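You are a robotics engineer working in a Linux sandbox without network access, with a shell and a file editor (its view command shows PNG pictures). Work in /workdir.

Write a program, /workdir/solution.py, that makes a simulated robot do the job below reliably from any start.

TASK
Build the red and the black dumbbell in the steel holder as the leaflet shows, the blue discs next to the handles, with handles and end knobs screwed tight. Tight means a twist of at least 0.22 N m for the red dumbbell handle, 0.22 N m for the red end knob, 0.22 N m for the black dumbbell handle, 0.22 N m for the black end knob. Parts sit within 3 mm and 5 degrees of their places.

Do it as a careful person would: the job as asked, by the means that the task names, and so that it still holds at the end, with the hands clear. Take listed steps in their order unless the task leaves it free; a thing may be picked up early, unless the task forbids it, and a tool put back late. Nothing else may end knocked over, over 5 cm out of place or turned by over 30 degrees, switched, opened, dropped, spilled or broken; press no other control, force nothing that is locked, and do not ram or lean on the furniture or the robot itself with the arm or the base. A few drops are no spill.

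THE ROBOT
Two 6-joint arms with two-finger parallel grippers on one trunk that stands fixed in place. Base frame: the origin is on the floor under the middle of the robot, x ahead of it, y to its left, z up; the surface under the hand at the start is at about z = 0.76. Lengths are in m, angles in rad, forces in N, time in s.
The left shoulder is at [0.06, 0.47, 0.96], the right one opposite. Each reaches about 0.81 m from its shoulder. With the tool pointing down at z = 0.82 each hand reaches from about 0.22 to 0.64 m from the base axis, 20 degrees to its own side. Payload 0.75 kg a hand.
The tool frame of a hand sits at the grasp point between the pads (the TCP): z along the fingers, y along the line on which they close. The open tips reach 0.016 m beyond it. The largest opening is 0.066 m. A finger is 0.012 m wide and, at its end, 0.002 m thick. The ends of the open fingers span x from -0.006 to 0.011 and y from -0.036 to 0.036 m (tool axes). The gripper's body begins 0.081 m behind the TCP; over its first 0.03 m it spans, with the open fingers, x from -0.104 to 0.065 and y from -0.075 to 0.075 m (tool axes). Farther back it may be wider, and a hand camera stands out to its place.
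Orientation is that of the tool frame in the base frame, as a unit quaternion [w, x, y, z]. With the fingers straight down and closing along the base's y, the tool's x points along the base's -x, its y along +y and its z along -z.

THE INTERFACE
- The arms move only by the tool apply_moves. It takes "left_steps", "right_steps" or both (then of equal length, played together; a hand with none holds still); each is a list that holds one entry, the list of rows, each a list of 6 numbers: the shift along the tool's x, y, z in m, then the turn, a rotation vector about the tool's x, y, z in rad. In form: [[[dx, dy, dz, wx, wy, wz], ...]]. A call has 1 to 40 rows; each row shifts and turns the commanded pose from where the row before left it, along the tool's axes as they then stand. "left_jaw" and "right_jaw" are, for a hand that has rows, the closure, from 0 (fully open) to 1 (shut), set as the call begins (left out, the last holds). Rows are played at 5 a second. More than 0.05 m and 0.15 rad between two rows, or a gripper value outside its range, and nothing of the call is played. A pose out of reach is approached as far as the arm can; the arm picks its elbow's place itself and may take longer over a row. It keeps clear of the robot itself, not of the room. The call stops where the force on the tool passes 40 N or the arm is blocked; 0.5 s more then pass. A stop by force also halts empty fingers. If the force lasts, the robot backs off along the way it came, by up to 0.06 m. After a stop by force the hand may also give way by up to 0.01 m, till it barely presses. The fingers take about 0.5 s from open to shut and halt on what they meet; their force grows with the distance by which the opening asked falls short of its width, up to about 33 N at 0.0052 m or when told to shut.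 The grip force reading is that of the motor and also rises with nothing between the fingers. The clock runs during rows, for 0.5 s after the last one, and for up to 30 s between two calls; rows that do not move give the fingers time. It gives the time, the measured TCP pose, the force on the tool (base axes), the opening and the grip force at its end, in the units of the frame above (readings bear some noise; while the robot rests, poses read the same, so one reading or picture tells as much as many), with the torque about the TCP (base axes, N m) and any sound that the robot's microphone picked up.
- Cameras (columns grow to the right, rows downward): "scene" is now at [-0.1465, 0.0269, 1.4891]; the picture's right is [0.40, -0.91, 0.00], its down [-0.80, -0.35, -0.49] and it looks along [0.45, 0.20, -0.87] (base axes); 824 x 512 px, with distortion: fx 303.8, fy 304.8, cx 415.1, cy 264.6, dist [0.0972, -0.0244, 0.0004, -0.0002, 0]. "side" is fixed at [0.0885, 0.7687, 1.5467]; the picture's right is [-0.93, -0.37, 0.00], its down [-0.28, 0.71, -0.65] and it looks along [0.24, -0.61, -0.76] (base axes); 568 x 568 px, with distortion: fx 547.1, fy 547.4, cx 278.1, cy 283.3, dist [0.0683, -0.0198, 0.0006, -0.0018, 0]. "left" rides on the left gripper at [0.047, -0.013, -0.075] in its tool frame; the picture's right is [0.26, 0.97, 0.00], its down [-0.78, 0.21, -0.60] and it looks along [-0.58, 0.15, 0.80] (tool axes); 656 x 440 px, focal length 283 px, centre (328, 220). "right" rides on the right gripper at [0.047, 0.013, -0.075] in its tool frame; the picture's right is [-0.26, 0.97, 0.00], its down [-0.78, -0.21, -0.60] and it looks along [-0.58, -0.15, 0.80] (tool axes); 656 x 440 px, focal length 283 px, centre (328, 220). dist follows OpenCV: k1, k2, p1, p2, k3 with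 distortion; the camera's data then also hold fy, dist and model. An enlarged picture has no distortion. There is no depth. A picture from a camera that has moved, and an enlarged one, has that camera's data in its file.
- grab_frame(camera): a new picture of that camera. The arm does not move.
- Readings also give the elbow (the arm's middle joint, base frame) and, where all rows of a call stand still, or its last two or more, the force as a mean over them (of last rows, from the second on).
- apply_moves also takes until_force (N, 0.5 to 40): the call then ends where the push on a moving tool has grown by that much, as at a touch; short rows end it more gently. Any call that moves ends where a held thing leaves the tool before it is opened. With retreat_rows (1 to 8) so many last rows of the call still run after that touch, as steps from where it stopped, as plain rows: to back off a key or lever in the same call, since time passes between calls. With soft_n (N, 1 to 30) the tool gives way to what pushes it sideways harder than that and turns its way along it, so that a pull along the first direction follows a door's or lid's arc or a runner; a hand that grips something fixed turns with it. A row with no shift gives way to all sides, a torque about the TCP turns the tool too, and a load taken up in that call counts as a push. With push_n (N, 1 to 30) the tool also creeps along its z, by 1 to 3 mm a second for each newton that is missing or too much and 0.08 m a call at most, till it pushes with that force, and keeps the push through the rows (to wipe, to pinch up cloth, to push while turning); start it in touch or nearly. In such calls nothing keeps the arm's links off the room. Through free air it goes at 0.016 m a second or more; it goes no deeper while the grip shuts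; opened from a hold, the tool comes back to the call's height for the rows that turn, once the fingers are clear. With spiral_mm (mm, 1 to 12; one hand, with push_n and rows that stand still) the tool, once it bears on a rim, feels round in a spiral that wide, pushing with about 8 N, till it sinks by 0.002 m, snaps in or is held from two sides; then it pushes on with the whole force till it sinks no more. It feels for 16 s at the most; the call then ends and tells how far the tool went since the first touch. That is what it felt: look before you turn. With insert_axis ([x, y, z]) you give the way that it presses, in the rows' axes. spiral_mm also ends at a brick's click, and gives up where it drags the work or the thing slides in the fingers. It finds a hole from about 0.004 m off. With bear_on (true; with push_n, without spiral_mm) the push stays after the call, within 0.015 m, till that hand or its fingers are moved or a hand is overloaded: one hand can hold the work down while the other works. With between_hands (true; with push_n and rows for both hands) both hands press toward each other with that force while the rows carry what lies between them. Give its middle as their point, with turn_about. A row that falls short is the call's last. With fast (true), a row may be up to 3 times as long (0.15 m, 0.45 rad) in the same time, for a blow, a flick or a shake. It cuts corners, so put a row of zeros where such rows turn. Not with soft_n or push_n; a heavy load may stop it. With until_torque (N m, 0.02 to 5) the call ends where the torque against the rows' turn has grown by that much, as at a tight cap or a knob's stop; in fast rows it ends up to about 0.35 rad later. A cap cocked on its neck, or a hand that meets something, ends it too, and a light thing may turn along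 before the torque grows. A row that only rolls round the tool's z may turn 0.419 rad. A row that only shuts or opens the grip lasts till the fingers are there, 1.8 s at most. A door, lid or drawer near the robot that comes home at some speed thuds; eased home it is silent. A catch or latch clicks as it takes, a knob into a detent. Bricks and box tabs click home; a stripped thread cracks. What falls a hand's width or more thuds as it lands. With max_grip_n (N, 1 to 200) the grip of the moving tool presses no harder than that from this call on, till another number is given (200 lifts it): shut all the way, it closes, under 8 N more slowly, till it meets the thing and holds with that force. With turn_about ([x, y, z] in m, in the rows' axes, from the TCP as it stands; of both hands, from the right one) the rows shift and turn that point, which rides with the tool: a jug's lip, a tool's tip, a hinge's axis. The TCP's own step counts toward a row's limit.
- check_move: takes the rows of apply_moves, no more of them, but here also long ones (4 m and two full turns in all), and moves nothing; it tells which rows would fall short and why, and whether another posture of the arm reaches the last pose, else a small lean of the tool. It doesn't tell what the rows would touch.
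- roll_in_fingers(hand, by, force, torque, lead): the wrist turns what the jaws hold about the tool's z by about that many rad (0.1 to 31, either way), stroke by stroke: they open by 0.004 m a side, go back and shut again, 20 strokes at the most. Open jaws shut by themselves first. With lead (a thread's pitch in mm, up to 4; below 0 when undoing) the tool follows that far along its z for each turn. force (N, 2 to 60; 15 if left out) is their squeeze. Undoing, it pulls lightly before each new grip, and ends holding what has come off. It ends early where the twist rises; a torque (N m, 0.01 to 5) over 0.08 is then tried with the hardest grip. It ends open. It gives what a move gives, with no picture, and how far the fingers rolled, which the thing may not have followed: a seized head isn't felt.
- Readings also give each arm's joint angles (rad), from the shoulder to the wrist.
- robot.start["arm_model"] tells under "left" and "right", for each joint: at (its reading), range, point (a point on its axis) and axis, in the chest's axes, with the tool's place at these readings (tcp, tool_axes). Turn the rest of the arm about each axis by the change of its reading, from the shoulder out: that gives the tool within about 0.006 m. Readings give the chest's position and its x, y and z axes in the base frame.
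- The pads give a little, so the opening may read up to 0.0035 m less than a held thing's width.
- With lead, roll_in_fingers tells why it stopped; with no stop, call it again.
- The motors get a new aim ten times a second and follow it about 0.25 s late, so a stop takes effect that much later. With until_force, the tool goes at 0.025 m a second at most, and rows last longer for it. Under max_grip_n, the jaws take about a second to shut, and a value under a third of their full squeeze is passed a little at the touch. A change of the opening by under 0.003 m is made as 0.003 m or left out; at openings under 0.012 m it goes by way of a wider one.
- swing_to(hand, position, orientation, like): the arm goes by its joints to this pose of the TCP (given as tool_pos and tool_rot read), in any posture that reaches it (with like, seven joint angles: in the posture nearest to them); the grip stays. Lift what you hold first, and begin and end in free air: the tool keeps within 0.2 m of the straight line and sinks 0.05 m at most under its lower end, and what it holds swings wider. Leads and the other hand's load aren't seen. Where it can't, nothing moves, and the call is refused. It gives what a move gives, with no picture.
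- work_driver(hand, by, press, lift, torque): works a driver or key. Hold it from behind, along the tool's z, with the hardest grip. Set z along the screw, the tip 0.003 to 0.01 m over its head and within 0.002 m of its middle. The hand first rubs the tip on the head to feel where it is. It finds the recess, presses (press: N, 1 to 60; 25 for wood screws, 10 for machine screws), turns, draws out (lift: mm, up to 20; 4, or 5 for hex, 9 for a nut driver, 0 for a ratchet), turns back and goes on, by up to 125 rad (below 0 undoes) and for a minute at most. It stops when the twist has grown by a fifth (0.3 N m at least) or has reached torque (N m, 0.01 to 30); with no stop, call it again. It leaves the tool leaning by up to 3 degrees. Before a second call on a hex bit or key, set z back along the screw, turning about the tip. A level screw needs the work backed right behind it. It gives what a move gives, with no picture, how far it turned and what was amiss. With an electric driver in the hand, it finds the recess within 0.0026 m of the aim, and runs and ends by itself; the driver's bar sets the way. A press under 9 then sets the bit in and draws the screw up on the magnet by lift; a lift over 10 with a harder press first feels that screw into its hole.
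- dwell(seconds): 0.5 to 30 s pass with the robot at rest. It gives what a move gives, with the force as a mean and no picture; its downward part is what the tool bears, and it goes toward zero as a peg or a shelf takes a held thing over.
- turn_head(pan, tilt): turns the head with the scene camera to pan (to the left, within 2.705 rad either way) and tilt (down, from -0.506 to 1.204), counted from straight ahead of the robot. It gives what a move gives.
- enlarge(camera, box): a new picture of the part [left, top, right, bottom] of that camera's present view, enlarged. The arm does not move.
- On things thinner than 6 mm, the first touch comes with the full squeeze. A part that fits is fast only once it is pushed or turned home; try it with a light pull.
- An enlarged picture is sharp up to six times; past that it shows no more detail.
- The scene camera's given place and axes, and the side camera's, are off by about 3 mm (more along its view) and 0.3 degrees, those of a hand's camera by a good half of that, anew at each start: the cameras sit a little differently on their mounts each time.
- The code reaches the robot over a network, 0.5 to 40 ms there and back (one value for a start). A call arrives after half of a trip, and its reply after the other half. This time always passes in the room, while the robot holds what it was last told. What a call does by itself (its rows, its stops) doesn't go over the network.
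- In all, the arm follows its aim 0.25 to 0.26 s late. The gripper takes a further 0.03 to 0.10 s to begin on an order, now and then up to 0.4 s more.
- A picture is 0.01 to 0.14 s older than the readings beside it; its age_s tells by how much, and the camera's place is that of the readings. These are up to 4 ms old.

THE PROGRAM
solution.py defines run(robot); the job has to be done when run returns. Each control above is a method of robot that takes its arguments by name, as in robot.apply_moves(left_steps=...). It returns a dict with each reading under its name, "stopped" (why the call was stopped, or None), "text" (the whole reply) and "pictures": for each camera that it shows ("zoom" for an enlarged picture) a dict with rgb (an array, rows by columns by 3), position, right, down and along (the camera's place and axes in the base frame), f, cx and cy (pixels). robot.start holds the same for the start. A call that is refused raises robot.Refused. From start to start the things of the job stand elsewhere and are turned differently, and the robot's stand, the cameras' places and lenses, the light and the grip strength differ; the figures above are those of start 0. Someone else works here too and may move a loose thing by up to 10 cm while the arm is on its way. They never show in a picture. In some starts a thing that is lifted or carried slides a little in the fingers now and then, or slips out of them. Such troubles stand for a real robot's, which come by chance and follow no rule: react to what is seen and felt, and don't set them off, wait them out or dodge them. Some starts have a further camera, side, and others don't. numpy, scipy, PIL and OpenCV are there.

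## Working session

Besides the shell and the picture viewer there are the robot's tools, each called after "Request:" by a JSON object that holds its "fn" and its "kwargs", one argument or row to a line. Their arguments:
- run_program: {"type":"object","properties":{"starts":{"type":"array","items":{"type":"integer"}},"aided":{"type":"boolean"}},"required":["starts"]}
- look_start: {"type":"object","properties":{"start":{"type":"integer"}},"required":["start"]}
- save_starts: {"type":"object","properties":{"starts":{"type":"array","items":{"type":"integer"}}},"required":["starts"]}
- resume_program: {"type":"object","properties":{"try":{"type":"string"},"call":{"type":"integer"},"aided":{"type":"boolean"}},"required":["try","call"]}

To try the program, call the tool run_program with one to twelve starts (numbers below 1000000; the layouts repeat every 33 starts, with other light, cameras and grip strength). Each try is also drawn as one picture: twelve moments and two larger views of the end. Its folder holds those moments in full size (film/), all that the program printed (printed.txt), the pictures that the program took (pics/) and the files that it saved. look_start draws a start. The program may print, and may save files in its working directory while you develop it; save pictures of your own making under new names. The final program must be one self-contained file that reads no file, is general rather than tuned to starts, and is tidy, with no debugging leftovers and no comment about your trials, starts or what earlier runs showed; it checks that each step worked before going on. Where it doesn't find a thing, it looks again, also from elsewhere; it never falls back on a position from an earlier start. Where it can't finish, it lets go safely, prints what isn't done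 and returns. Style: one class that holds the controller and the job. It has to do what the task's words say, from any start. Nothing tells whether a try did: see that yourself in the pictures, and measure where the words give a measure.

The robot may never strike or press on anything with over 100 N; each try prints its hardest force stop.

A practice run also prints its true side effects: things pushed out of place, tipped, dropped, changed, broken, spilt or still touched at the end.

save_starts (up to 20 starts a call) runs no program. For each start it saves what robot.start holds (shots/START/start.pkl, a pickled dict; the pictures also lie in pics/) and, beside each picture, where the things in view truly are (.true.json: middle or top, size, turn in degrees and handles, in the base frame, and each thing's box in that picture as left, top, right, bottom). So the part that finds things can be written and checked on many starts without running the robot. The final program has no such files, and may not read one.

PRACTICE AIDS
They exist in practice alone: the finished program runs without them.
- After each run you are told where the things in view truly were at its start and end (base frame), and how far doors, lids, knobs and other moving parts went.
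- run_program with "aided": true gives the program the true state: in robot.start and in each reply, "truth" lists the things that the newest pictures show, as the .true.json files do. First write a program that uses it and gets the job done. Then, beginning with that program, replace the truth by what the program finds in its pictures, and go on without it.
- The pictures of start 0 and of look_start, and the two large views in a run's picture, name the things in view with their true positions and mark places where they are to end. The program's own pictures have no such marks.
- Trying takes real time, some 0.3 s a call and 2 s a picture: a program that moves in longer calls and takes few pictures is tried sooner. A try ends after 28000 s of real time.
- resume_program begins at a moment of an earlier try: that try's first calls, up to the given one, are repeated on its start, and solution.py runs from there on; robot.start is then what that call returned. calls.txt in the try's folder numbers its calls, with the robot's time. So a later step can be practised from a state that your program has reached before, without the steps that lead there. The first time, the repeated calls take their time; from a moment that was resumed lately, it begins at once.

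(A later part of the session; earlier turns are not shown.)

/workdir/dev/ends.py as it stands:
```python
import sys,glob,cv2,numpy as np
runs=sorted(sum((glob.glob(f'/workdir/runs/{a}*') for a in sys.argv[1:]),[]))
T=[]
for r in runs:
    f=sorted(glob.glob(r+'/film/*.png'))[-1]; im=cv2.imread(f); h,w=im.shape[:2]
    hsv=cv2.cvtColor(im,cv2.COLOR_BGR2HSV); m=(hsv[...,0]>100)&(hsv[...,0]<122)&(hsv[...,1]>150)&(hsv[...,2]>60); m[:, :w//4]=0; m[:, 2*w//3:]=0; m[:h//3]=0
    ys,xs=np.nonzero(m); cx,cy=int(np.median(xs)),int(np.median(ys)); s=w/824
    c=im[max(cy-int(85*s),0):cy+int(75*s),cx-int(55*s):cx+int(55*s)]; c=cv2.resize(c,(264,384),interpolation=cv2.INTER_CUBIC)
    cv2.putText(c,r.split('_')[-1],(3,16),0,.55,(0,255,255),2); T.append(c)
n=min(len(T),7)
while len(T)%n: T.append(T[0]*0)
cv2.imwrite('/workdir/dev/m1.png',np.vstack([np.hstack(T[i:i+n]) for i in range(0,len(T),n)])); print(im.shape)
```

Request:
{"fn": "run_program", "kwargs": {
  "starts": [231,204,206,208,210,214,216,218,220,221,223,224]
}}

```text
start 231: the program ran to its end; ended at 2337 s after 950 calls; force stops 0; side effects: none; picture: runs/043_start231/film.png
truly, at the start (base frame, m): steel dumbbell holder middle [0.366, 0.149, 0.77], turned 8.0 degrees; red dumbbell end middle [0.441, 0.45, 0.809], turned -87.0 degrees; small weight disc middle [0.277, 0.53, 0.771], turned -87.0 degrees; middle weight disc middle [0.365, -0.115, 0.773], turned -90.0 degrees; large weight disc middle [0.365, 0.358, 0.774], turned -87.0 degrees; large weight disc middle [0.285, -0.027, 0.774], turned -90.0 degrees; middle weight disc middle [0.285, -0.203, 0.773], turned -90.0 degrees; small weight disc middle [0.281, 0.442, 0.771], turned -87.0 degrees; black dumbbell end middle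 [0.445, -0.115, 0.809], turned -90.0 degrees; small weight disc middle [0.365, -0.203, 0.771], turned -90.0 degrees; middle weight disc middle [0.361, 0.446, 0.773], turned -87.0 degrees; large weight disc middle [0.285, 0.354, 0.774], turned -87.0 degrees; large weight disc middle [0.285, -0.115, 0.774], turned -90.0 degrees; middle weight disc middle [0.357, 0.534, 0.773], turned -87.0 degrees; small weight disc middle [0.365, -0.027, 0.771], turned -90.0 degrees; red dumbbell handle middle [0.437, 0.538, 0.86], turned -87.0 degrees
truly, at the end (base frame, m): steel dumbbell holder middle [0.366, 0.149, 0.77], turned 8.0 degrees; red dumbbell end middle [0.423, 0.157, 0.817], turned -55.0 degrees; small weight disc middle [0.423, 0.157, 0.801], turned -147.0 degrees; middle weight disc middle [0.308, 0.141, 1.0], turned -103.0 degrees; large weight disc middle [0.424, 0.157, 0.837], turned -111.0 degrees; large weight disc middle [0.308, 0.141, 0.981], turned -79.0 degrees; middle weight disc middle [0.309, 0.141, 0.818], turned -64.0 degrees; small weight disc middle [0.423, 0.157, 1.016], turned -119.0 degrees; black dumbbell end middle [0.308, 0.141, 0.817], turned -115.0 degrees; small weight disc middle [0.308, 0.141, 1.016], turned -53.0 degrees; middle weight disc middle [0.423, 0.157, 0.818], turned -114.0 degrees; large weight disc middle [0.423, 0.157, 0.981], turned -102.0 degrees; large weight disc middle [0.309, 0.141, 0.837], turned -80.0 degrees; middle weight disc middle [0.423, 0.157, 1.0], turned -143.0 degrees; small weight disc middle [0.308, 0.14, 0.801], turned -104.0 degrees; red dumbbell handle middle [0.423, 0.157, 0.943], turned -157.0 degrees
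Trouble: the yellow disc of the black dumbbell slipped out of the left hand.
Both dumbbells are built, with handles and knobs tight.

start 204: the program ran to its end; ended at 2271 s after 919 calls; force stops 0; side effects: none; picture: runs/043_start204/film.png
truly, at the start (base frame, m): steel dumbbell holder middle [0.352, 0.154, 0.77], turned 161.0 degrees; red dumbbell end middle [0.44, 0.45, 0.809], turned -91.0 degrees; small weight disc middle [0.282, 0.541, 0.771], turned -91.0 degrees; middle weight disc middle [0.365, -0.115, 0.773], turned -90.0 degrees; large weight disc middle [0.359, 0.363, 0.774], turned -91.0 degrees; large weight disc middle [0.285, -0.027, 0.774], turned -90.0 degrees; middle weight disc middle [0.285, -0.203, 0.773], turned -90.0 degrees; small weight disc middle [0.28, 0.453, 0.771], turned -91.0 degrees; black dumbbell end middle [0.445, -0.115, 0.809], turned -90.0 degrees; small weight disc middle [0.365, -0.203, 0.771], turned -90.0 degrees; middle weight disc middle [0.36, 0.451, 0.773], turned -91.0 degrees; large weight disc middle [0.279, 0.365, 0.774], turned -91.0 degrees; large weight disc middle [0.285, -0.115, 0.774], turned -90.0 degrees; middle weight disc middle [0.362, 0.539, 0.773], turned -91.0 degrees; small weight disc middle [0.365, -0.027, 0.771], turned -90.0 degrees; red dumbbell handle middle [0.442, 0.538, 0.86], turned -91.0 degrees
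truly, at the end (base frame, m): steel dumbbell holder middle [0.352, 0.154, 0.77], turned 161.0 degrees; red dumbbell end middle [0.297, 0.174, 0.817], turned -22.0 degrees; small weight disc middle [0.296, 0.174, 0.801], turned -160.0 degrees; middle weight disc middle [0.406, 0.135, 1.0], turned -57.0 degrees; large weight disc middle [0.297, 0.174, 0.837], turned -124.0 degrees; large weight disc middle [0.406, 0.135, 0.981], turned -71.0 degrees; middle weight disc middle [0.406, 0.135, 0.818], turned -58.0 degrees; small weight disc middle [0.296, 0.173, 1.016], turned -136.0 degrees; black dumbbell end middle [0.406, 0.135, 0.817], turned -82.0 degrees; small weight disc middle [0.406, 0.135, 1.016], turned -49.0 degrees; middle weight disc middle [0.297, 0.174, 0.818], turned -110.0 degrees; large weight disc middle [0.296, 0.173, 0.981], turned -117.0 degrees; large weight disc middle [0.406, 0.135, 0.837], turned -69.0 degrees; middle weight disc middle [0.296, 0.173, 1.0], turned -155.0 degrees; small weight disc middle [0.406, 0.135, 0.801], turned -98.0 degrees; red dumbbell handle middle [0.297, 0.174, 0.943], turned -166.0 degrees
Both dumbbells are built, with handles and knobs tight.

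start 206: the program ran to its end; ended at 2416 s after 967 calls; force stops 0; side effects: none; picture: runs/043_start206/film.png
truly, at the start (base frame, m): steel dumbbell holder middle [0.365, 0.155, 0.77], turned 137.0 degrees; red dumbbell end middle [0.443, 0.429, 0.809], turned -90.0 degrees; small weight disc middle [0.282, 0.516, 0.771], turned -90.0 degrees; middle weight disc middle [0.365, -0.115, 0.773], turned -90.0 degrees; large weight disc middle [0.363, 0.34, 0.774], turned -90.0 degrees; large weight disc middle [0.285, -0.027, 0.774], turned -90.0 degrees; middle weight disc middle [0.285, -0.203, 0.773], turned -90.0 degrees; small weight disc middle [0.283, 0.428, 0.771], turned -90.0 degrees; black dumbbell end middle [0.445, -0.115, 0.809], turned -90.0 degrees; small weight disc middle [0.365, -0.203, 0.771], turned -90.0 degrees; middle weight disc middle [0.363, 0.428, 0.773], turned -90.0 degrees; large weight disc middle [0.283, 0.34, 0.774], turned -90.0 degrees; large weight disc middle [0.285, -0.115, 0.774], turned -90.0 degrees; middle weight disc middle [0.362, 0.516, 0.773], turned -90.0 degrees; small weight disc middle [0.365, -0.027, 0.771], turned -90.0 degrees; red dumbbell handle middle [0.442, 0.517, 0.86], turned -90.0 degrees
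truly, at the end (base frame, m): steel dumbbell holder middle [0.365, 0.155, 0.77], turned 137.0 degrees; red dumbbell end middle [0.323, 0.195, 0.817], turned -46.0 degrees; small weight disc middle [0.323, 0.195, 0.801], turned -150.0 degrees; middle weight disc middle [0.407, 0.116, 1.0], turned -124.0 degrees; large weight disc middle [0.323, 0.195, 0.837], turned -115.0 degrees; large weight disc middle [0.407, 0.116, 0.981], turned -71.0 degrees; middle weight disc middle [0.407, 0.116, 0.818], turned -59.0 degrees; small weight disc middle [0.323, 0.195, 1.016], turned -125.0 degrees; black dumbbell end middle [0.407, 0.115, 0.817], turned -106.0 degrees; small weight disc middle [0.407, 0.115, 1.016], turned -117.0 degrees; middle weight disc middle [0.323, 0.195, 0.818], turned -116.0 degrees; large weight disc middle [0.323, 0.195, 0.981], turned -121.0 degrees; large weight disc middle [0.407, 0.116, 0.837], turned -71.0 degrees; middle weight disc middle [0.323, 0.195, 1.0], turned -145.0 degrees; small weight disc middle [0.407, 0.116, 0.801], turned -96.0 degrees; red dumbbell handle middle [0.323, 0.195, 0.943], turned -157.0 degrees
Both dumbbells are built, with handles and knobs tight.

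start 208: the program ran to its end; ended at 2318 s after 925 calls; force stops 0; side effects: none; picture: runs/043_start208/film.png
truly, at the start (base frame, m): steel dumbbell holder middle [0.397, 0.156, 0.77], turned 84.0 degrees; red dumbbell end middle [0.445, 0.435, 0.809], turned -90.0 degrees; small weight disc middle [0.285, 0.523, 0.771], turned -90.0 degrees; middle weight disc middle [0.365, -0.115, 0.773], turned -90.0 degrees; large weight disc middle [0.365, 0.347, 0.774], turned -90.0 degrees; large weight disc middle [0.285, -0.027, 0.774], turned -90.0 degrees; middle weight disc middle [0.285, -0.203, 0.773], turned -90.0 degrees; small weight disc middle [0.285, 0.435, 0.771], turned -90.0 degrees; black dumbbell end middle [0.445, -0.115, 0.809], turned -90.0 degrees; small weight disc middle [0.365, -0.203, 0.771], turned -90.0 degrees; middle weight disc middle [0.365, 0.435, 0.773], turned -90.0 degrees; large weight disc middle [0.285, 0.347, 0.774], turned -90.0 degrees; large weight disc middle [0.285, -0.115, 0.774], turned -90.0 degrees; middle weight disc middle [0.365, 0.523, 0.773], turned -90.0 degrees; small weight disc middle [0.365, -0.027, 0.771], turned -90.0 degrees; red dumbbell handle middle [0.445, 0.523, 0.86], turned -90.0 degrees
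truly, at the end (base frame, m): steel dumbbell holder middle [0.397, 0.156, 0.77], turned 84.0 degrees; red dumbbell end middle [0.403, 0.214, 0.817], turned -39.0 degrees; small weight disc middle [0.403, 0.214, 0.801], turned -143.0 degrees; middle weight disc middle [0.391, 0.099, 1.0], turned -174.0 degrees; large weight disc middle [0.403, 0.214, 0.837], turned -107.0 degrees; large weight disc middle [0.391, 0.099, 0.981], turned -73.0 degrees; middle weight disc middle [0.39, 0.099, 0.818], turned -63.0 degrees; small weight disc middle [0.403, 0.214, 1.016], turned -117.0 degrees; black dumbbell end middle [0.391, 0.099, 0.817], turned -99.0 degrees; small weight disc middle [0.391, 0.099, 1.016], turned -163.0 degrees; middle weight disc middle [0.403, 0.214, 0.818], turned -109.0 degrees; large weight disc middle [0.403, 0.214, 0.981], turned -99.0 degrees; large weight disc middle [0.39, 0.099, 0.837], turned -74.0 degrees; middle weight disc middle [0.403, 0.214, 1.0], turned -139.0 degrees; small weight disc middle [0.39, 0.099, 0.801], turned -98.0 degrees; red dumbbell handle middle [0.403, 0.214, 0.943], turned -150.0 degrees
Both dumbbells are built, with handles and knobs tight.

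start 210: the program ran to its end; ended at 2452 s after 985 calls; force stops 0; side effects: none; picture: runs/043_start210/film.png
truly, at the start (base frame, m): steel dumbbell holder middle [0.341, 0.093, 0.77], turned 160.0 degrees; red dumbbell end middle [0.442, 0.41, 0.809], turned -94.0 degrees; small weight disc middle [0.288, 0.508, 0.771], turned -94.0 degrees; middle weight disc middle [0.365, -0.165, 0.773], turned -90.0 degrees; large weight disc middle [0.356, 0.327, 0.774], turned -94.0 degrees; large weight disc middle [0.285, -0.077, 0.774], turned -90.0 degrees; middle weight disc middle [0.285, -0.253, 0.773], turned -90.0 degrees; small weight disc middle [0.282, 0.42, 0.771], turned -94.0 degrees; black dumbbell end middle [0.445, -0.165, 0.809], turned -90.0 degrees; small weight disc middle [0.365, -0.253, 0.771], turned -90.0 degrees; middle weight disc middle [0.362, 0.415, 0.773], turned -94.0 degrees; large weight disc middle [0.277, 0.333, 0.774], turned -94.0 degrees; large weight disc middle [0.285, -0.165, 0.774], turned -90.0 degrees; middle weight disc middle [0.368, 0.503, 0.773], turned -94.0 degrees; small weight disc middle [0.365, -0.077, 0.771], turned -90.0 degrees; red dumbbell handle middle [0.448, 0.498, 0.86], turned -94.0 degrees
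truly, at the end (base frame, m): steel dumbbell holder middle [0.341, 0.093, 0.77], turned 160.0 degrees; red dumbbell end middle [0.287, 0.112, 0.817], turned -83.0 degrees; small weight disc middle [0.286, 0.113, 0.801], turned -162.0 degrees; middle weight disc middle [0.396, 0.073, 1.0], turned -140.0 degrees; large weight disc middle [0.287, 0.112, 0.837], turned -128.0 degrees; large weight disc middle [0.396, 0.073, 0.981], turned -102.0 degrees; middle weight disc middle [0.396, 0.074, 0.818], turned -74.0 degrees; small weight disc middle [0.287, 0.112, 1.016], turned -137.0 degrees; black dumbbell end middle [0.396, 0.073, 0.817], turned -83.0 degrees; small weight disc middle [0.396, 0.073, 1.016], turned -130.0 degrees; middle weight disc middle [0.286, 0.112, 0.818], turned -128.0 degrees; large weight disc middle [0.287, 0.112, 0.981], turned -118.0 degrees; large weight disc middle [0.395, 0.073, 0.837], turned -69.0 degrees; middle weight disc middle [0.287, 0.112, 1.0], turned -157.0 degrees; small weight disc middle [0.396, 0.073, 0.801], turned -83.0 degrees; red dumbbell handle middle [0.287, 0.112, 0.943], turned -171.0 degrees
Both dumbbells are built, with handles and knobs tight.

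start 214: the program ran to its end; ended at 2703 s after 1099 calls; force stops 0; side effects: none; picture: runs/043_start214/film.png
truly, at the start (base frame, m): steel dumbbell holder middle [0.415, 0.135, 0.77], turned 9.0 degrees; red dumbbell end middle [0.445, 0.435, 0.809], turned -90.0 degrees; small weight disc middle [0.285, 0.523, 0.771], turned -90.0 degrees; middle weight disc middle [0.363, -0.135, 0.773], turned -94.0 degrees; large weight disc middle [0.365, 0.347, 0.774], turned -90.0 degrees; large weight disc middle [0.289, -0.042, 0.774], turned -94.0 degrees; middle weight disc middle [0.277, -0.217, 0.773], turned -94.0 degrees; small weight disc middle [0.285, 0.435, 0.771], turned -90.0 degrees; black dumbbell end middle [0.442, -0.132, 0.809], turned 79.0 degrees; small weight disc middle [0.357, -0.223, 0.771], turned -94.0 degrees; middle weight disc middle [0.365, 0.435, 0.773], turned -90.0 degrees; large weight disc middle [0.285, 0.347, 0.774], turned -90.0 degrees; large weight disc middle [0.283, -0.129, 0.774], turned -94.0 degrees; middle weight disc middle [0.365, 0.523, 0.773], turned -90.0 degrees; small weight disc middle [0.369, -0.047, 0.771], turned -94.0 degrees; red dumbbell handle middle [0.445, 0.523, 0.86], turned -90.0 degrees
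truly, at the end (base frame, m): steel dumbbell holder middle [0.415, 0.135, 0.77], turned 9.0 degrees; red dumbbell end middle [0.472, 0.144, 0.817], turned -54.0 degrees; small weight disc middle [0.473, 0.145, 0.801], turned -176.0 degrees; middle weight disc middle [0.357, 0.126, 1.0], turned -134.0 degrees; large weight disc middle [0.473, 0.144, 0.837], turned -128.0 degrees; large weight disc middle [0.357, 0.127, 0.981], turned 149.0 degrees; middle weight disc middle [0.358, 0.127, 0.818], turned -68.0 degrees; small weight disc middle [0.473, 0.144, 1.016], turned -61.0 degrees; black dumbbell end middle [0.358, 0.126, 0.817], turned 66.0 degrees; small weight disc middle [0.358, 0.126, 1.016], turned -137.0 degrees; middle weight disc middle [0.473, 0.145, 0.818], turned -112.0 degrees; large weight disc middle [0.472, 0.144, 0.981], turned -52.0 degrees; large weight disc middle [0.358, 0.126, 0.837], turned -79.0 degrees; middle weight disc middle [0.472, 0.144, 1.0], turned -142.0 degrees; small weight disc middle [0.357, 0.127, 0.801], turned -103.0 degrees; red dumbbell handle middle [0.472, 0.144, 0.943], turned -153.0 degrees
Trouble: the black end slipped out of the left hand.
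Trouble: the green disc of the red dumbbell slipped out of the left hand.
Trouble: the blue disc of the black dumbbell slipped out of the left hand.
Trouble: the blue disc of the black dumbbell slipped out of the left hand.
Trouble: the black knob slipped out of the right hand.
Both dumbbells are built, with handles and knobs tight.

start 216: the program ran to its end; ended at 2538 s after 1025 calls; force stops 0; side effects: none; picture: runs/043_start216/film.png
truly, at the start (base frame, m): steel dumbbell holder middle [0.404, 0.143, 0.77], turned 10.0 degrees; red dumbbell end middle [0.445, 0.435, 0.809], turned -90.0 degrees; small weight disc middle [0.285, 0.523, 0.771], turned -90.0 degrees; middle weight disc middle [0.365, -0.121, 0.773], turned -92.0 degrees; large weight disc middle [0.365, 0.347, 0.774], turned -90.0 degrees; large weight disc middle [0.288, -0.031, 0.774], turned -92.0 degrees; middle weight disc middle [0.282, -0.206, 0.773], turned -92.0 degrees; small weight disc middle [0.285, 0.435, 0.771], turned -90.0 degrees; black dumbbell end middle [0.445, -0.124, 0.809], turned -92.0 degrees; small weight disc middle [0.362, -0.209, 0.771], turned -92.0 degrees; middle weight disc middle [0.365, 0.435, 0.773], turned -90.0 degrees; large weight disc middle [0.285, 0.347, 0.774], turned -90.0 degrees; large weight disc middle [0.285, -0.118, 0.774], turned -92.0 degrees; middle weight disc middle [0.365, 0.523, 0.773], turned -90.0 degrees; small weight disc middle [0.368, -0.033, 0.771], turned -92.0 degrees; red dumbbell handle middle [0.445, 0.523, 0.86], turned -90.0 degrees
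truly, at the end (base frame, m): steel dumbbell holder middle [0.404, 0.143, 0.77], turned 10.0 degrees; red dumbbell end middle [0.461, 0.154, 0.817], turned -53.0 degrees; small weight disc middle [0.46, 0.154, 0.801], turned -158.0 degrees; middle weight disc middle [0.347, 0.133, 1.0], turned -129.0 degrees; large weight disc middle [0.461, 0.153, 0.837], turned -107.0 degrees; large weight disc middle [0.346, 0.133, 0.981], turned -77.0 degrees; middle weight disc middle [0.346, 0.134, 0.818], turned -67.0 degrees; small weight disc middle [0.461, 0.154, 1.016], turned 152.0 degrees; black dumbbell end middle [0.346, 0.133, 0.817], turned -113.0 degrees; small weight disc middle [0.346, 0.133, 1.016], turned -125.0 degrees; middle weight disc middle [0.461, 0.154, 0.818], turned -108.0 degrees; large weight disc middle [0.461, 0.154, 0.981], turned 171.0 degrees; large weight disc middle [0.347, 0.133, 0.837], turned -77.0 degrees; middle weight disc middle [0.46, 0.154, 1.0], turned 132.0 degrees; small weight disc middle [0.347, 0.133, 0.801], turned -103.0 degrees; red dumbbell handle middle [0.461, 0.154, 0.943], turned -151.0 degrees
Both dumbbells are built, with handles and knobs tight.

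start 218: the program ran to its end; ended at 2401 s after 963 calls; force stops 0; side effects: none; picture: runs/043_start218/film.png
truly, at the start (base frame, m): steel dumbbell holder middle [0.378, 0.152, 0.77], turned -100.0 degrees; red dumbbell end middle [0.445, 0.429, 0.809], turned -89.0 degrees; small weight disc middle [0.285, 0.516, 0.771], turned -89.0 degrees; middle weight disc middle [0.365, -0.115, 0.773], turned -90.0 degrees; large weight disc middle [0.366, 0.34, 0.774], turned -89.0 degrees; large weight disc middle [0.285, -0.027, 0.774], turned -90.0 degrees; middle weight disc middle [0.285, -0.203, 0.773], turned -90.0 degrees; small weight disc middle [0.286, 0.428, 0.771], turned -89.0 degrees; black dumbbell end middle [0.445, -0.115, 0.809], turned -90.0 degrees; small weight disc middle [0.365, -0.203, 0.771], turned -90.0 degrees; middle weight disc middle [0.366, 0.428, 0.773], turned -89.0 degrees; large weight disc middle [0.286, 0.34, 0.774], turned -89.0 degrees; large weight disc middle [0.285, -0.115, 0.774], turned -90.0 degrees; middle weight disc middle [0.365, 0.516, 0.773], turned -89.0 degrees; small weight disc middle [0.365, -0.027, 0.771], turned -90.0 degrees; red dumbbell handle middle [0.445, 0.517, 0.86], turned -89.0 degrees
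truly, at the end (base frame, m): steel dumbbell holder middle [0.378, 0.152, 0.77], turned -100.0 degrees; red dumbbell end middle [0.388, 0.209, 0.817], turned -43.0 degrees; small weight disc middle [0.388, 0.209, 0.801], turned -143.0 degrees; middle weight disc middle [0.367, 0.096, 1.0], turned -175.0 degrees; large weight disc middle [0.388, 0.21, 0.837], turned -109.0 degrees; large weight disc middle [0.367, 0.096, 0.981], turned -76.0 degrees; middle weight disc middle [0.368, 0.095, 0.818], turned -65.0 degrees; small weight disc middle [0.388, 0.21, 1.016], turned -118.0 degrees; black dumbbell end middle [0.368, 0.095, 0.817], turned -103.0 degrees; small weight disc middle [0.368, 0.096, 1.016], turned -165.0 degrees; middle weight disc middle [0.388, 0.209, 0.818], turned -108.0 degrees; large weight disc middle [0.388, 0.209, 0.981], turned -98.0 degrees; large weight disc middle [0.367, 0.096, 0.837], turned -74.0 degrees; middle weight disc middle [0.388, 0.21, 1.0], turned -138.0 degrees; small weight disc middle [0.368, 0.096, 0.801], turned -102.0 degrees; red dumbbell handle middle [0.388, 0.209, 0.943], turned -150.0 degrees
Trouble: the left hand did not get hold of the green disc of the black dumbbell.
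Trouble: the left hand did not get hold of the green disc of the black dumbbell.
Both dumbbells are built, with handles and knobs tight.

start 220: the program ran to its end; ended at 2282 s after 927 calls; force stops 0; side effects: none; picture: runs/043_start220/film.png
truly, at the start (base frame, m): steel dumbbell holder middle [0.335, 0.154, 0.77], turned -91.0 degrees; red dumbbell end middle [0.445, 0.435, 0.809], turned -90.0 degrees; small weight disc middle [0.285, 0.523, 0.771], turned -90.0 degrees; middle weight disc middle [0.365, -0.115, 0.773], turned -90.0 degrees; large weight disc middle [0.365, 0.347, 0.774], turned -90.0 degrees; large weight disc middle [0.285, -0.027, 0.774], turned -90.0 degrees; middle weight disc middle [0.285, -0.203, 0.773], turned -90.0 degrees; small weight disc middle [0.285, 0.435, 0.771], turned -90.0 degrees; black dumbbell end middle [0.445, -0.115, 0.809], turned -90.0 degrees; small weight disc middle [0.365, -0.203, 0.771], turned -90.0 degrees; middle weight disc middle [0.365, 0.435, 0.773], turned -90.0 degrees; large weight disc middle [0.285, 0.347, 0.774], turned -90.0 degrees; large weight disc middle [0.285, -0.115, 0.774], turned -90.0 degrees; middle weight disc middle [0.365, 0.523, 0.773], turned -90.0 degrees; small weight disc middle [0.365, -0.027, 0.771], turned -90.0 degrees; red dumbbell handle middle [0.445, 0.523, 0.86], turned -90.0 degrees
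truly, at the end (base frame, m): steel dumbbell holder middle [0.335, 0.154, 0.77], turned -91.0 degrees; red dumbbell end middle [0.336, 0.212, 0.817], turned -34.0 degrees; small weight disc middle [0.336, 0.212, 0.801], turned -150.0 degrees; middle weight disc middle [0.335, 0.096, 1.0], turned -63.0 degrees; large weight disc middle [0.337, 0.212, 0.837], turned -114.0 degrees; large weight disc middle [0.335, 0.096, 0.981], turned -65.0 degrees; middle weight disc middle [0.335, 0.096, 0.818], turned -47.0 degrees; small weight disc middle [0.336, 0.212, 1.016], turned -122.0 degrees; black dumbbell end middle [0.335, 0.096, 0.817], turned -94.0 degrees; small weight disc middle [0.335, 0.096, 1.016], turned -57.0 degrees; middle weight disc middle [0.336, 0.211, 0.818], turned -114.0 degrees; large weight disc middle [0.336, 0.212, 0.981], turned -125.0 degrees; large weight disc middle [0.335, 0.095, 0.837], turned -93.0 degrees; middle weight disc middle [0.336, 0.212, 1.0], turned -152.0 degrees; small weight disc middle [0.334, 0.096, 0.801], turned -104.0 degrees; red dumbbell handle middle [0.336, 0.212, 0.943], turned -159.0 degrees
Trouble: the black end slipped out of the left hand.
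Trouble: the black end is not where it was expected.
Both dumbbells are built, with handles and knobs tight.

start 221: the program ran to its end; ended at 2258 s after 917 calls; force stops 0; side effects: none; picture: runs/043_start221/film.png
truly, at the start (base frame, m): steel dumbbell holder middle [0.403, 0.174, 0.77], turned -114.0 degrees; red dumbbell end middle [0.442, 0.472, 0.809], turned -90.0 degrees; small weight disc middle [0.282, 0.56, 0.771], turned -90.0 degrees; middle weight disc middle [0.365, -0.115, 0.773], turned -90.0 degrees; large weight disc middle [0.362, 0.384, 0.774], turned -90.0 degrees; large weight disc middle [0.285, -0.027, 0.774], turned -90.0 degrees; middle weight disc middle [0.285, -0.203, 0.773], turned -90.0 degrees; small weight disc middle [0.282, 0.472, 0.771], turned -90.0 degrees; black dumbbell end middle [0.445, -0.115, 0.809], turned -90.0 degrees; small weight disc middle [0.365, -0.203, 0.771], turned -90.0 degrees; middle weight disc middle [0.362, 0.472, 0.773], turned -90.0 degrees; large weight disc middle [0.282, 0.384, 0.774], turned -90.0 degrees; large weight disc middle [0.285, -0.115, 0.774], turned -90.0 degrees; middle weight disc middle [0.362, 0.56, 0.773], turned -90.0 degrees; small weight disc middle [0.365, -0.027, 0.771], turned -90.0 degrees; red dumbbell handle middle [0.442, 0.56, 0.86], turned -90.0 degrees
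truly, at the end (base frame, m): steel dumbbell holder middle [0.403, 0.174, 0.77], turned -114.0 degrees; red dumbbell end middle [0.427, 0.227, 0.817], turned -57.0 degrees; small weight disc middle [0.427, 0.226, 0.801], turned -145.0 degrees; middle weight disc middle [0.379, 0.121, 1.0], turned -125.0 degrees; large weight disc middle [0.427, 0.227, 0.837], turned -111.0 degrees; large weight disc middle [0.379, 0.12, 0.981], turned -73.0 degrees; middle weight disc middle [0.38, 0.121, 0.818], turned -61.0 degrees; small weight disc middle [0.427, 0.227, 1.016], turned -123.0 degrees; black dumbbell end middle [0.379, 0.121, 0.817], turned -117.0 degrees; small weight disc middle [0.38, 0.121, 1.016], turned -119.0 degrees; middle weight disc middle [0.427, 0.227, 0.818], turned -94.0 degrees; large weight disc middle [0.427, 0.227, 0.981], turned -103.0 degrees; large weight disc middle [0.379, 0.121, 0.837], turned -72.0 degrees; middle weight disc middle [0.427, 0.227, 1.0], turned -138.0 degrees; small weight disc middle [0.38, 0.121, 0.801], turned -99.0 degrees; red dumbbell handle middle [0.427, 0.227, 0.943], turned -152.0 degrees
Both dumbbells are built, with handles and knobs tight.

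start 223: the program ran to its end; ended at 2443 s after 976 calls; force stops 0; side effects: none; picture: runs/043_start223/film.png
truly, at the start (base frame, m): steel dumbbell holder middle [0.41, -0.169, 0.77], turned 13.0 degrees; red dumbbell end middle [0.442, 0.166, 0.809], turned -90.0 degrees; small weight disc middle [0.282, 0.254, 0.771], turned -90.0 degrees; middle weight disc middle [0.366, -0.436, 0.773], turned -91.0 degrees; large weight disc middle [0.362, 0.078, 0.774], turned -90.0 degrees; large weight disc middle [0.288, -0.347, 0.774], turned -91.0 degrees; middle weight disc middle [0.284, -0.523, 0.773], turned -91.0 degrees; small weight disc middle [0.282, 0.166, 0.771], turned -90.0 degrees; black dumbbell end middle [0.446, -0.438, 0.809], turned -91.0 degrees; small weight disc middle [0.364, -0.524, 0.771], turned -91.0 degrees; middle weight disc middle [0.362, 0.166, 0.773], turned -90.0 degrees; large weight disc middle [0.282, 0.078, 0.774], turned -90.0 degrees; large weight disc middle [0.286, -0.435, 0.774], turned -91.0 degrees; middle weight disc middle [0.362, 0.254, 0.773], turned -90.0 degrees; small weight disc middle [0.368, -0.348, 0.771], turned -91.0 degrees; red dumbbell handle middle [0.442, 0.254, 0.86], turned -90.0 degrees
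truly, at the end (base frame, m): steel dumbbell holder middle [0.41, -0.169, 0.77], turned 12.0 degrees; red dumbbell end middle [0.467, -0.157, 0.817], turned -110.0 degrees; small weight disc middle [0.467, -0.157, 0.801], turned -172.0 degrees; middle weight disc middle [0.353, -0.182, 1.0], turned -53.0 degrees; large weight disc middle [0.467, -0.157, 0.837], turned -100.0 degrees; large weight disc middle [0.353, -0.182, 0.981], turned -81.0 degrees; middle weight disc middle [0.353, -0.182, 0.818], turned -51.0 degrees; small weight disc middle [0.466, -0.157, 1.016], turned -129.0 degrees; black dumbbell end middle [0.353, -0.182, 0.817], turned -170.0 degrees; small weight disc middle [0.353, -0.182, 1.016], turned -35.0 degrees; middle weight disc middle [0.467, -0.157, 0.818], turned -141.0 degrees; large weight disc middle [0.466, -0.157, 0.981], turned -120.0 degrees; large weight disc middle [0.353, -0.182, 0.837], turned -61.0 degrees; middle weight disc middle [0.466, -0.157, 1.0], turned -143.0 degrees; small weight disc middle [0.354, -0.182, 0.801], turned -70.0 degrees; red dumbbell handle middle [0.467, -0.157, 0.943], turned -167.0 degrees
Both dumbbells are built, with handles and knobs tight.

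start 224: the program ran to its end; ended at 2376 s after 959 calls; force stops 0; side effects: none; picture: runs/043_start224/film.png
truly, at the start (base frame, m): steel dumbbell holder middle [0.451, 0.169, 0.77], turned 165.0 degrees; red dumbbell end middle [0.495, 0.485, 0.809], turned -90.0 degrees; small weight disc middle [0.335, 0.573, 0.771], turned -90.0 degrees; middle weight disc middle [0.415, -0.065, 0.773], turned -90.0 degrees; large weight disc middle [0.415, 0.397, 0.774], turned -90.0 degrees; large weight disc middle [0.335, 0.023, 0.774], turned -90.0 degrees; middle weight disc middle [0.335, -0.153, 0.773], turned -90.0 degrees; small weight disc middle [0.335, 0.485, 0.771], turned -90.0 degrees; black dumbbell end middle [0.495, -0.065, 0.809], turned -90.0 degrees; small weight disc middle [0.415, -0.153, 0.771], turned -90.0 degrees; middle weight disc middle [0.415, 0.485, 0.773], turned -90.0 degrees; large weight disc middle [0.335, 0.397, 0.774], turned -90.0 degrees; large weight disc middle [0.335, -0.065, 0.774], turned -90.0 degrees; middle weight disc middle [0.415, 0.573, 0.773], turned -90.0 degrees; small weight disc middle [0.415, 0.023, 0.771], turned -90.0 degrees; red dumbbell handle middle [0.495, 0.573, 0.86], turned -90.0 degrees
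truly, at the end (base frame, m): steel dumbbell holder middle [0.451, 0.17, 0.77], turned 164.0 degrees; red dumbbell end middle [0.395, 0.185, 0.817], turned -18.0 degrees; small weight disc middle [0.396, 0.185, 0.801], turned -153.0 degrees; middle weight disc middle [0.507, 0.154, 1.0], turned -68.0 degrees; large weight disc middle [0.395, 0.185, 0.837], turned -121.0 degrees; large weight disc middle [0.507, 0.154, 0.981], turned -66.0 degrees; middle weight disc middle [0.507, 0.154, 0.818], turned -60.0 degrees; small weight disc middle [0.395, 0.185, 1.016], turned -134.0 degrees; black dumbbell end middle [0.507, 0.154, 0.817], turned -18.0 degrees; small weight disc middle [0.507, 0.154, 1.016], turned -47.0 degrees; middle weight disc middle [0.396, 0.185, 0.818], turned -105.0 degrees; large weight disc middle [0.395, 0.185, 0.981], turned -115.0 degrees; large weight disc middle [0.507, 0.154, 0.837], turned -81.0 degrees; middle weight disc middle [0.395, 0.185, 1.0], turned -147.0 degrees; small weight disc middle [0.507, 0.154, 0.801], turned -91.0 degrees; red dumbbell handle middle [0.395, 0.185, 0.943], turned -161.0 degrees
Both dumbbells are built, with handles and knobs tight.
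```

```bash
cd /workdir
python3 dev/ends.py 043_
```

```text
(400, 640, 3)
```

View /workdir/dev/m1.png

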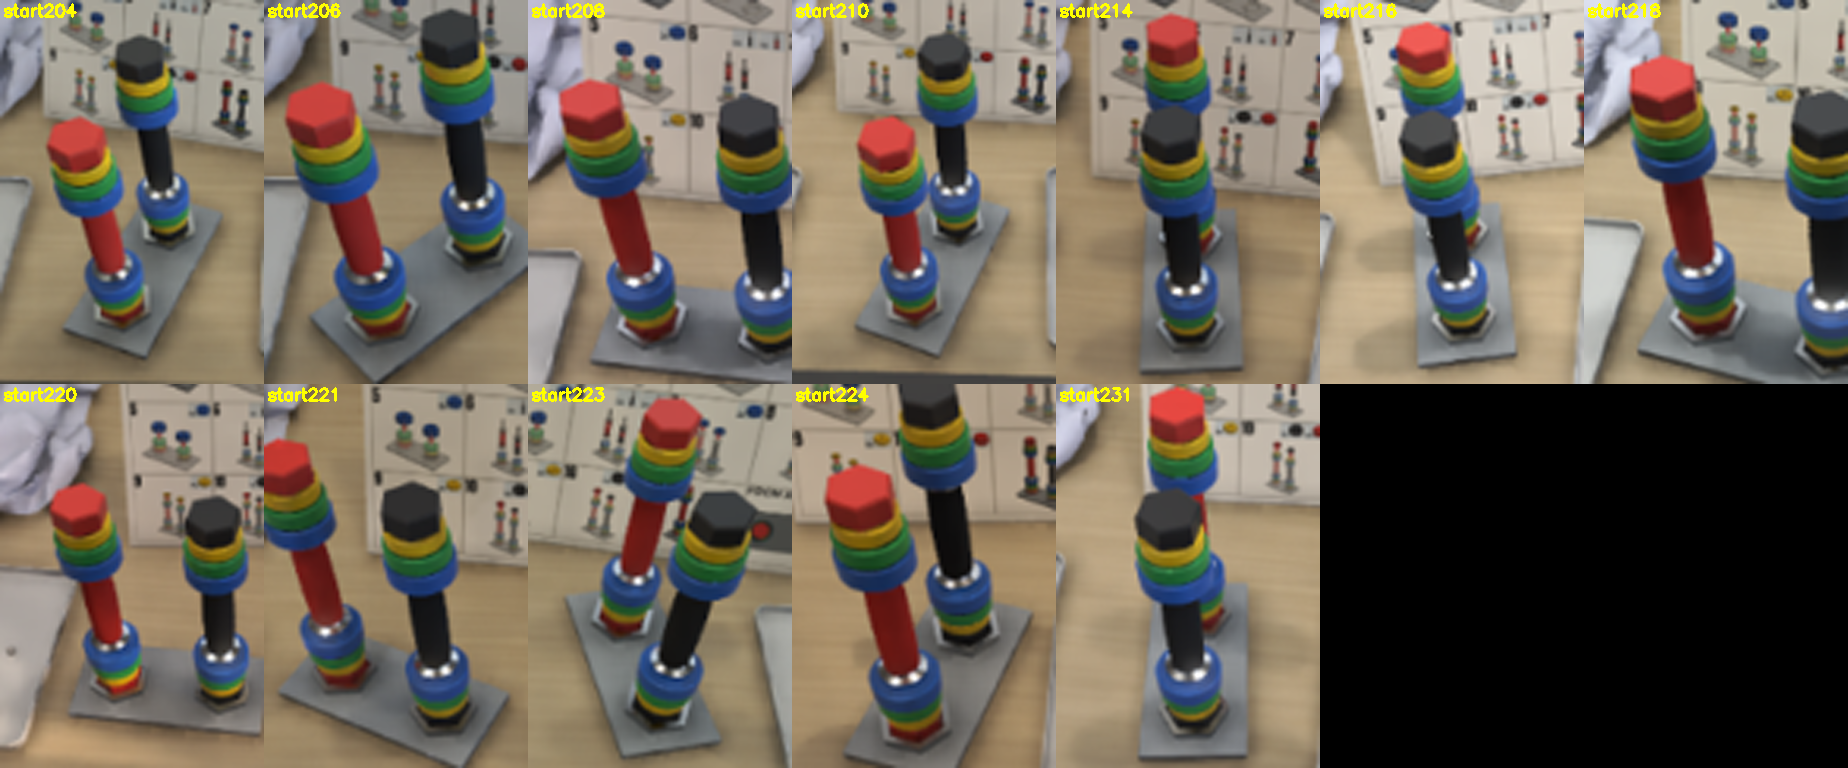

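```bash
cd /workdir; cmp solution.py dev/main.py && echo same; grep -n -i "open(\|pickle\|truth\|debug\|trial\|TODO\|import sys\|print(" solution.py; python3 - <<'E'
import ast,re
s=open('/workdir/solution.py').read(); t=ast.parse(s)
names=[n.name for n in ast.walk(t) if isinstance(n,ast.FunctionDef)]
names+=[x.id for n in t.body if isinstance(n,ast.Assign) for g in n.targets for x in ast.walk(g) if isinstance(x,ast.Name)]
print('unused:',[n for n in names if len(re.findall(r'\b'+n+r'\b',s))<2]); print('classes:',[n.name for n in t.body if isinstance(n,ast.ClassDef)])
E
```

```text
same
1516:                print(f'Trouble: {trouble}.')
1534:            print('Both dumbbells are built, with handles and knobs tight.')
1536:            print(f'Giving up: {trouble}.')
1538:                print(f'Not done on the {tower.colour} dumbbell:', ', '.join(LEAFLET[len(tower.parts):]) or 'nothing')
unused: ['__init__']
classes: ['DumbbellBuilder']
```

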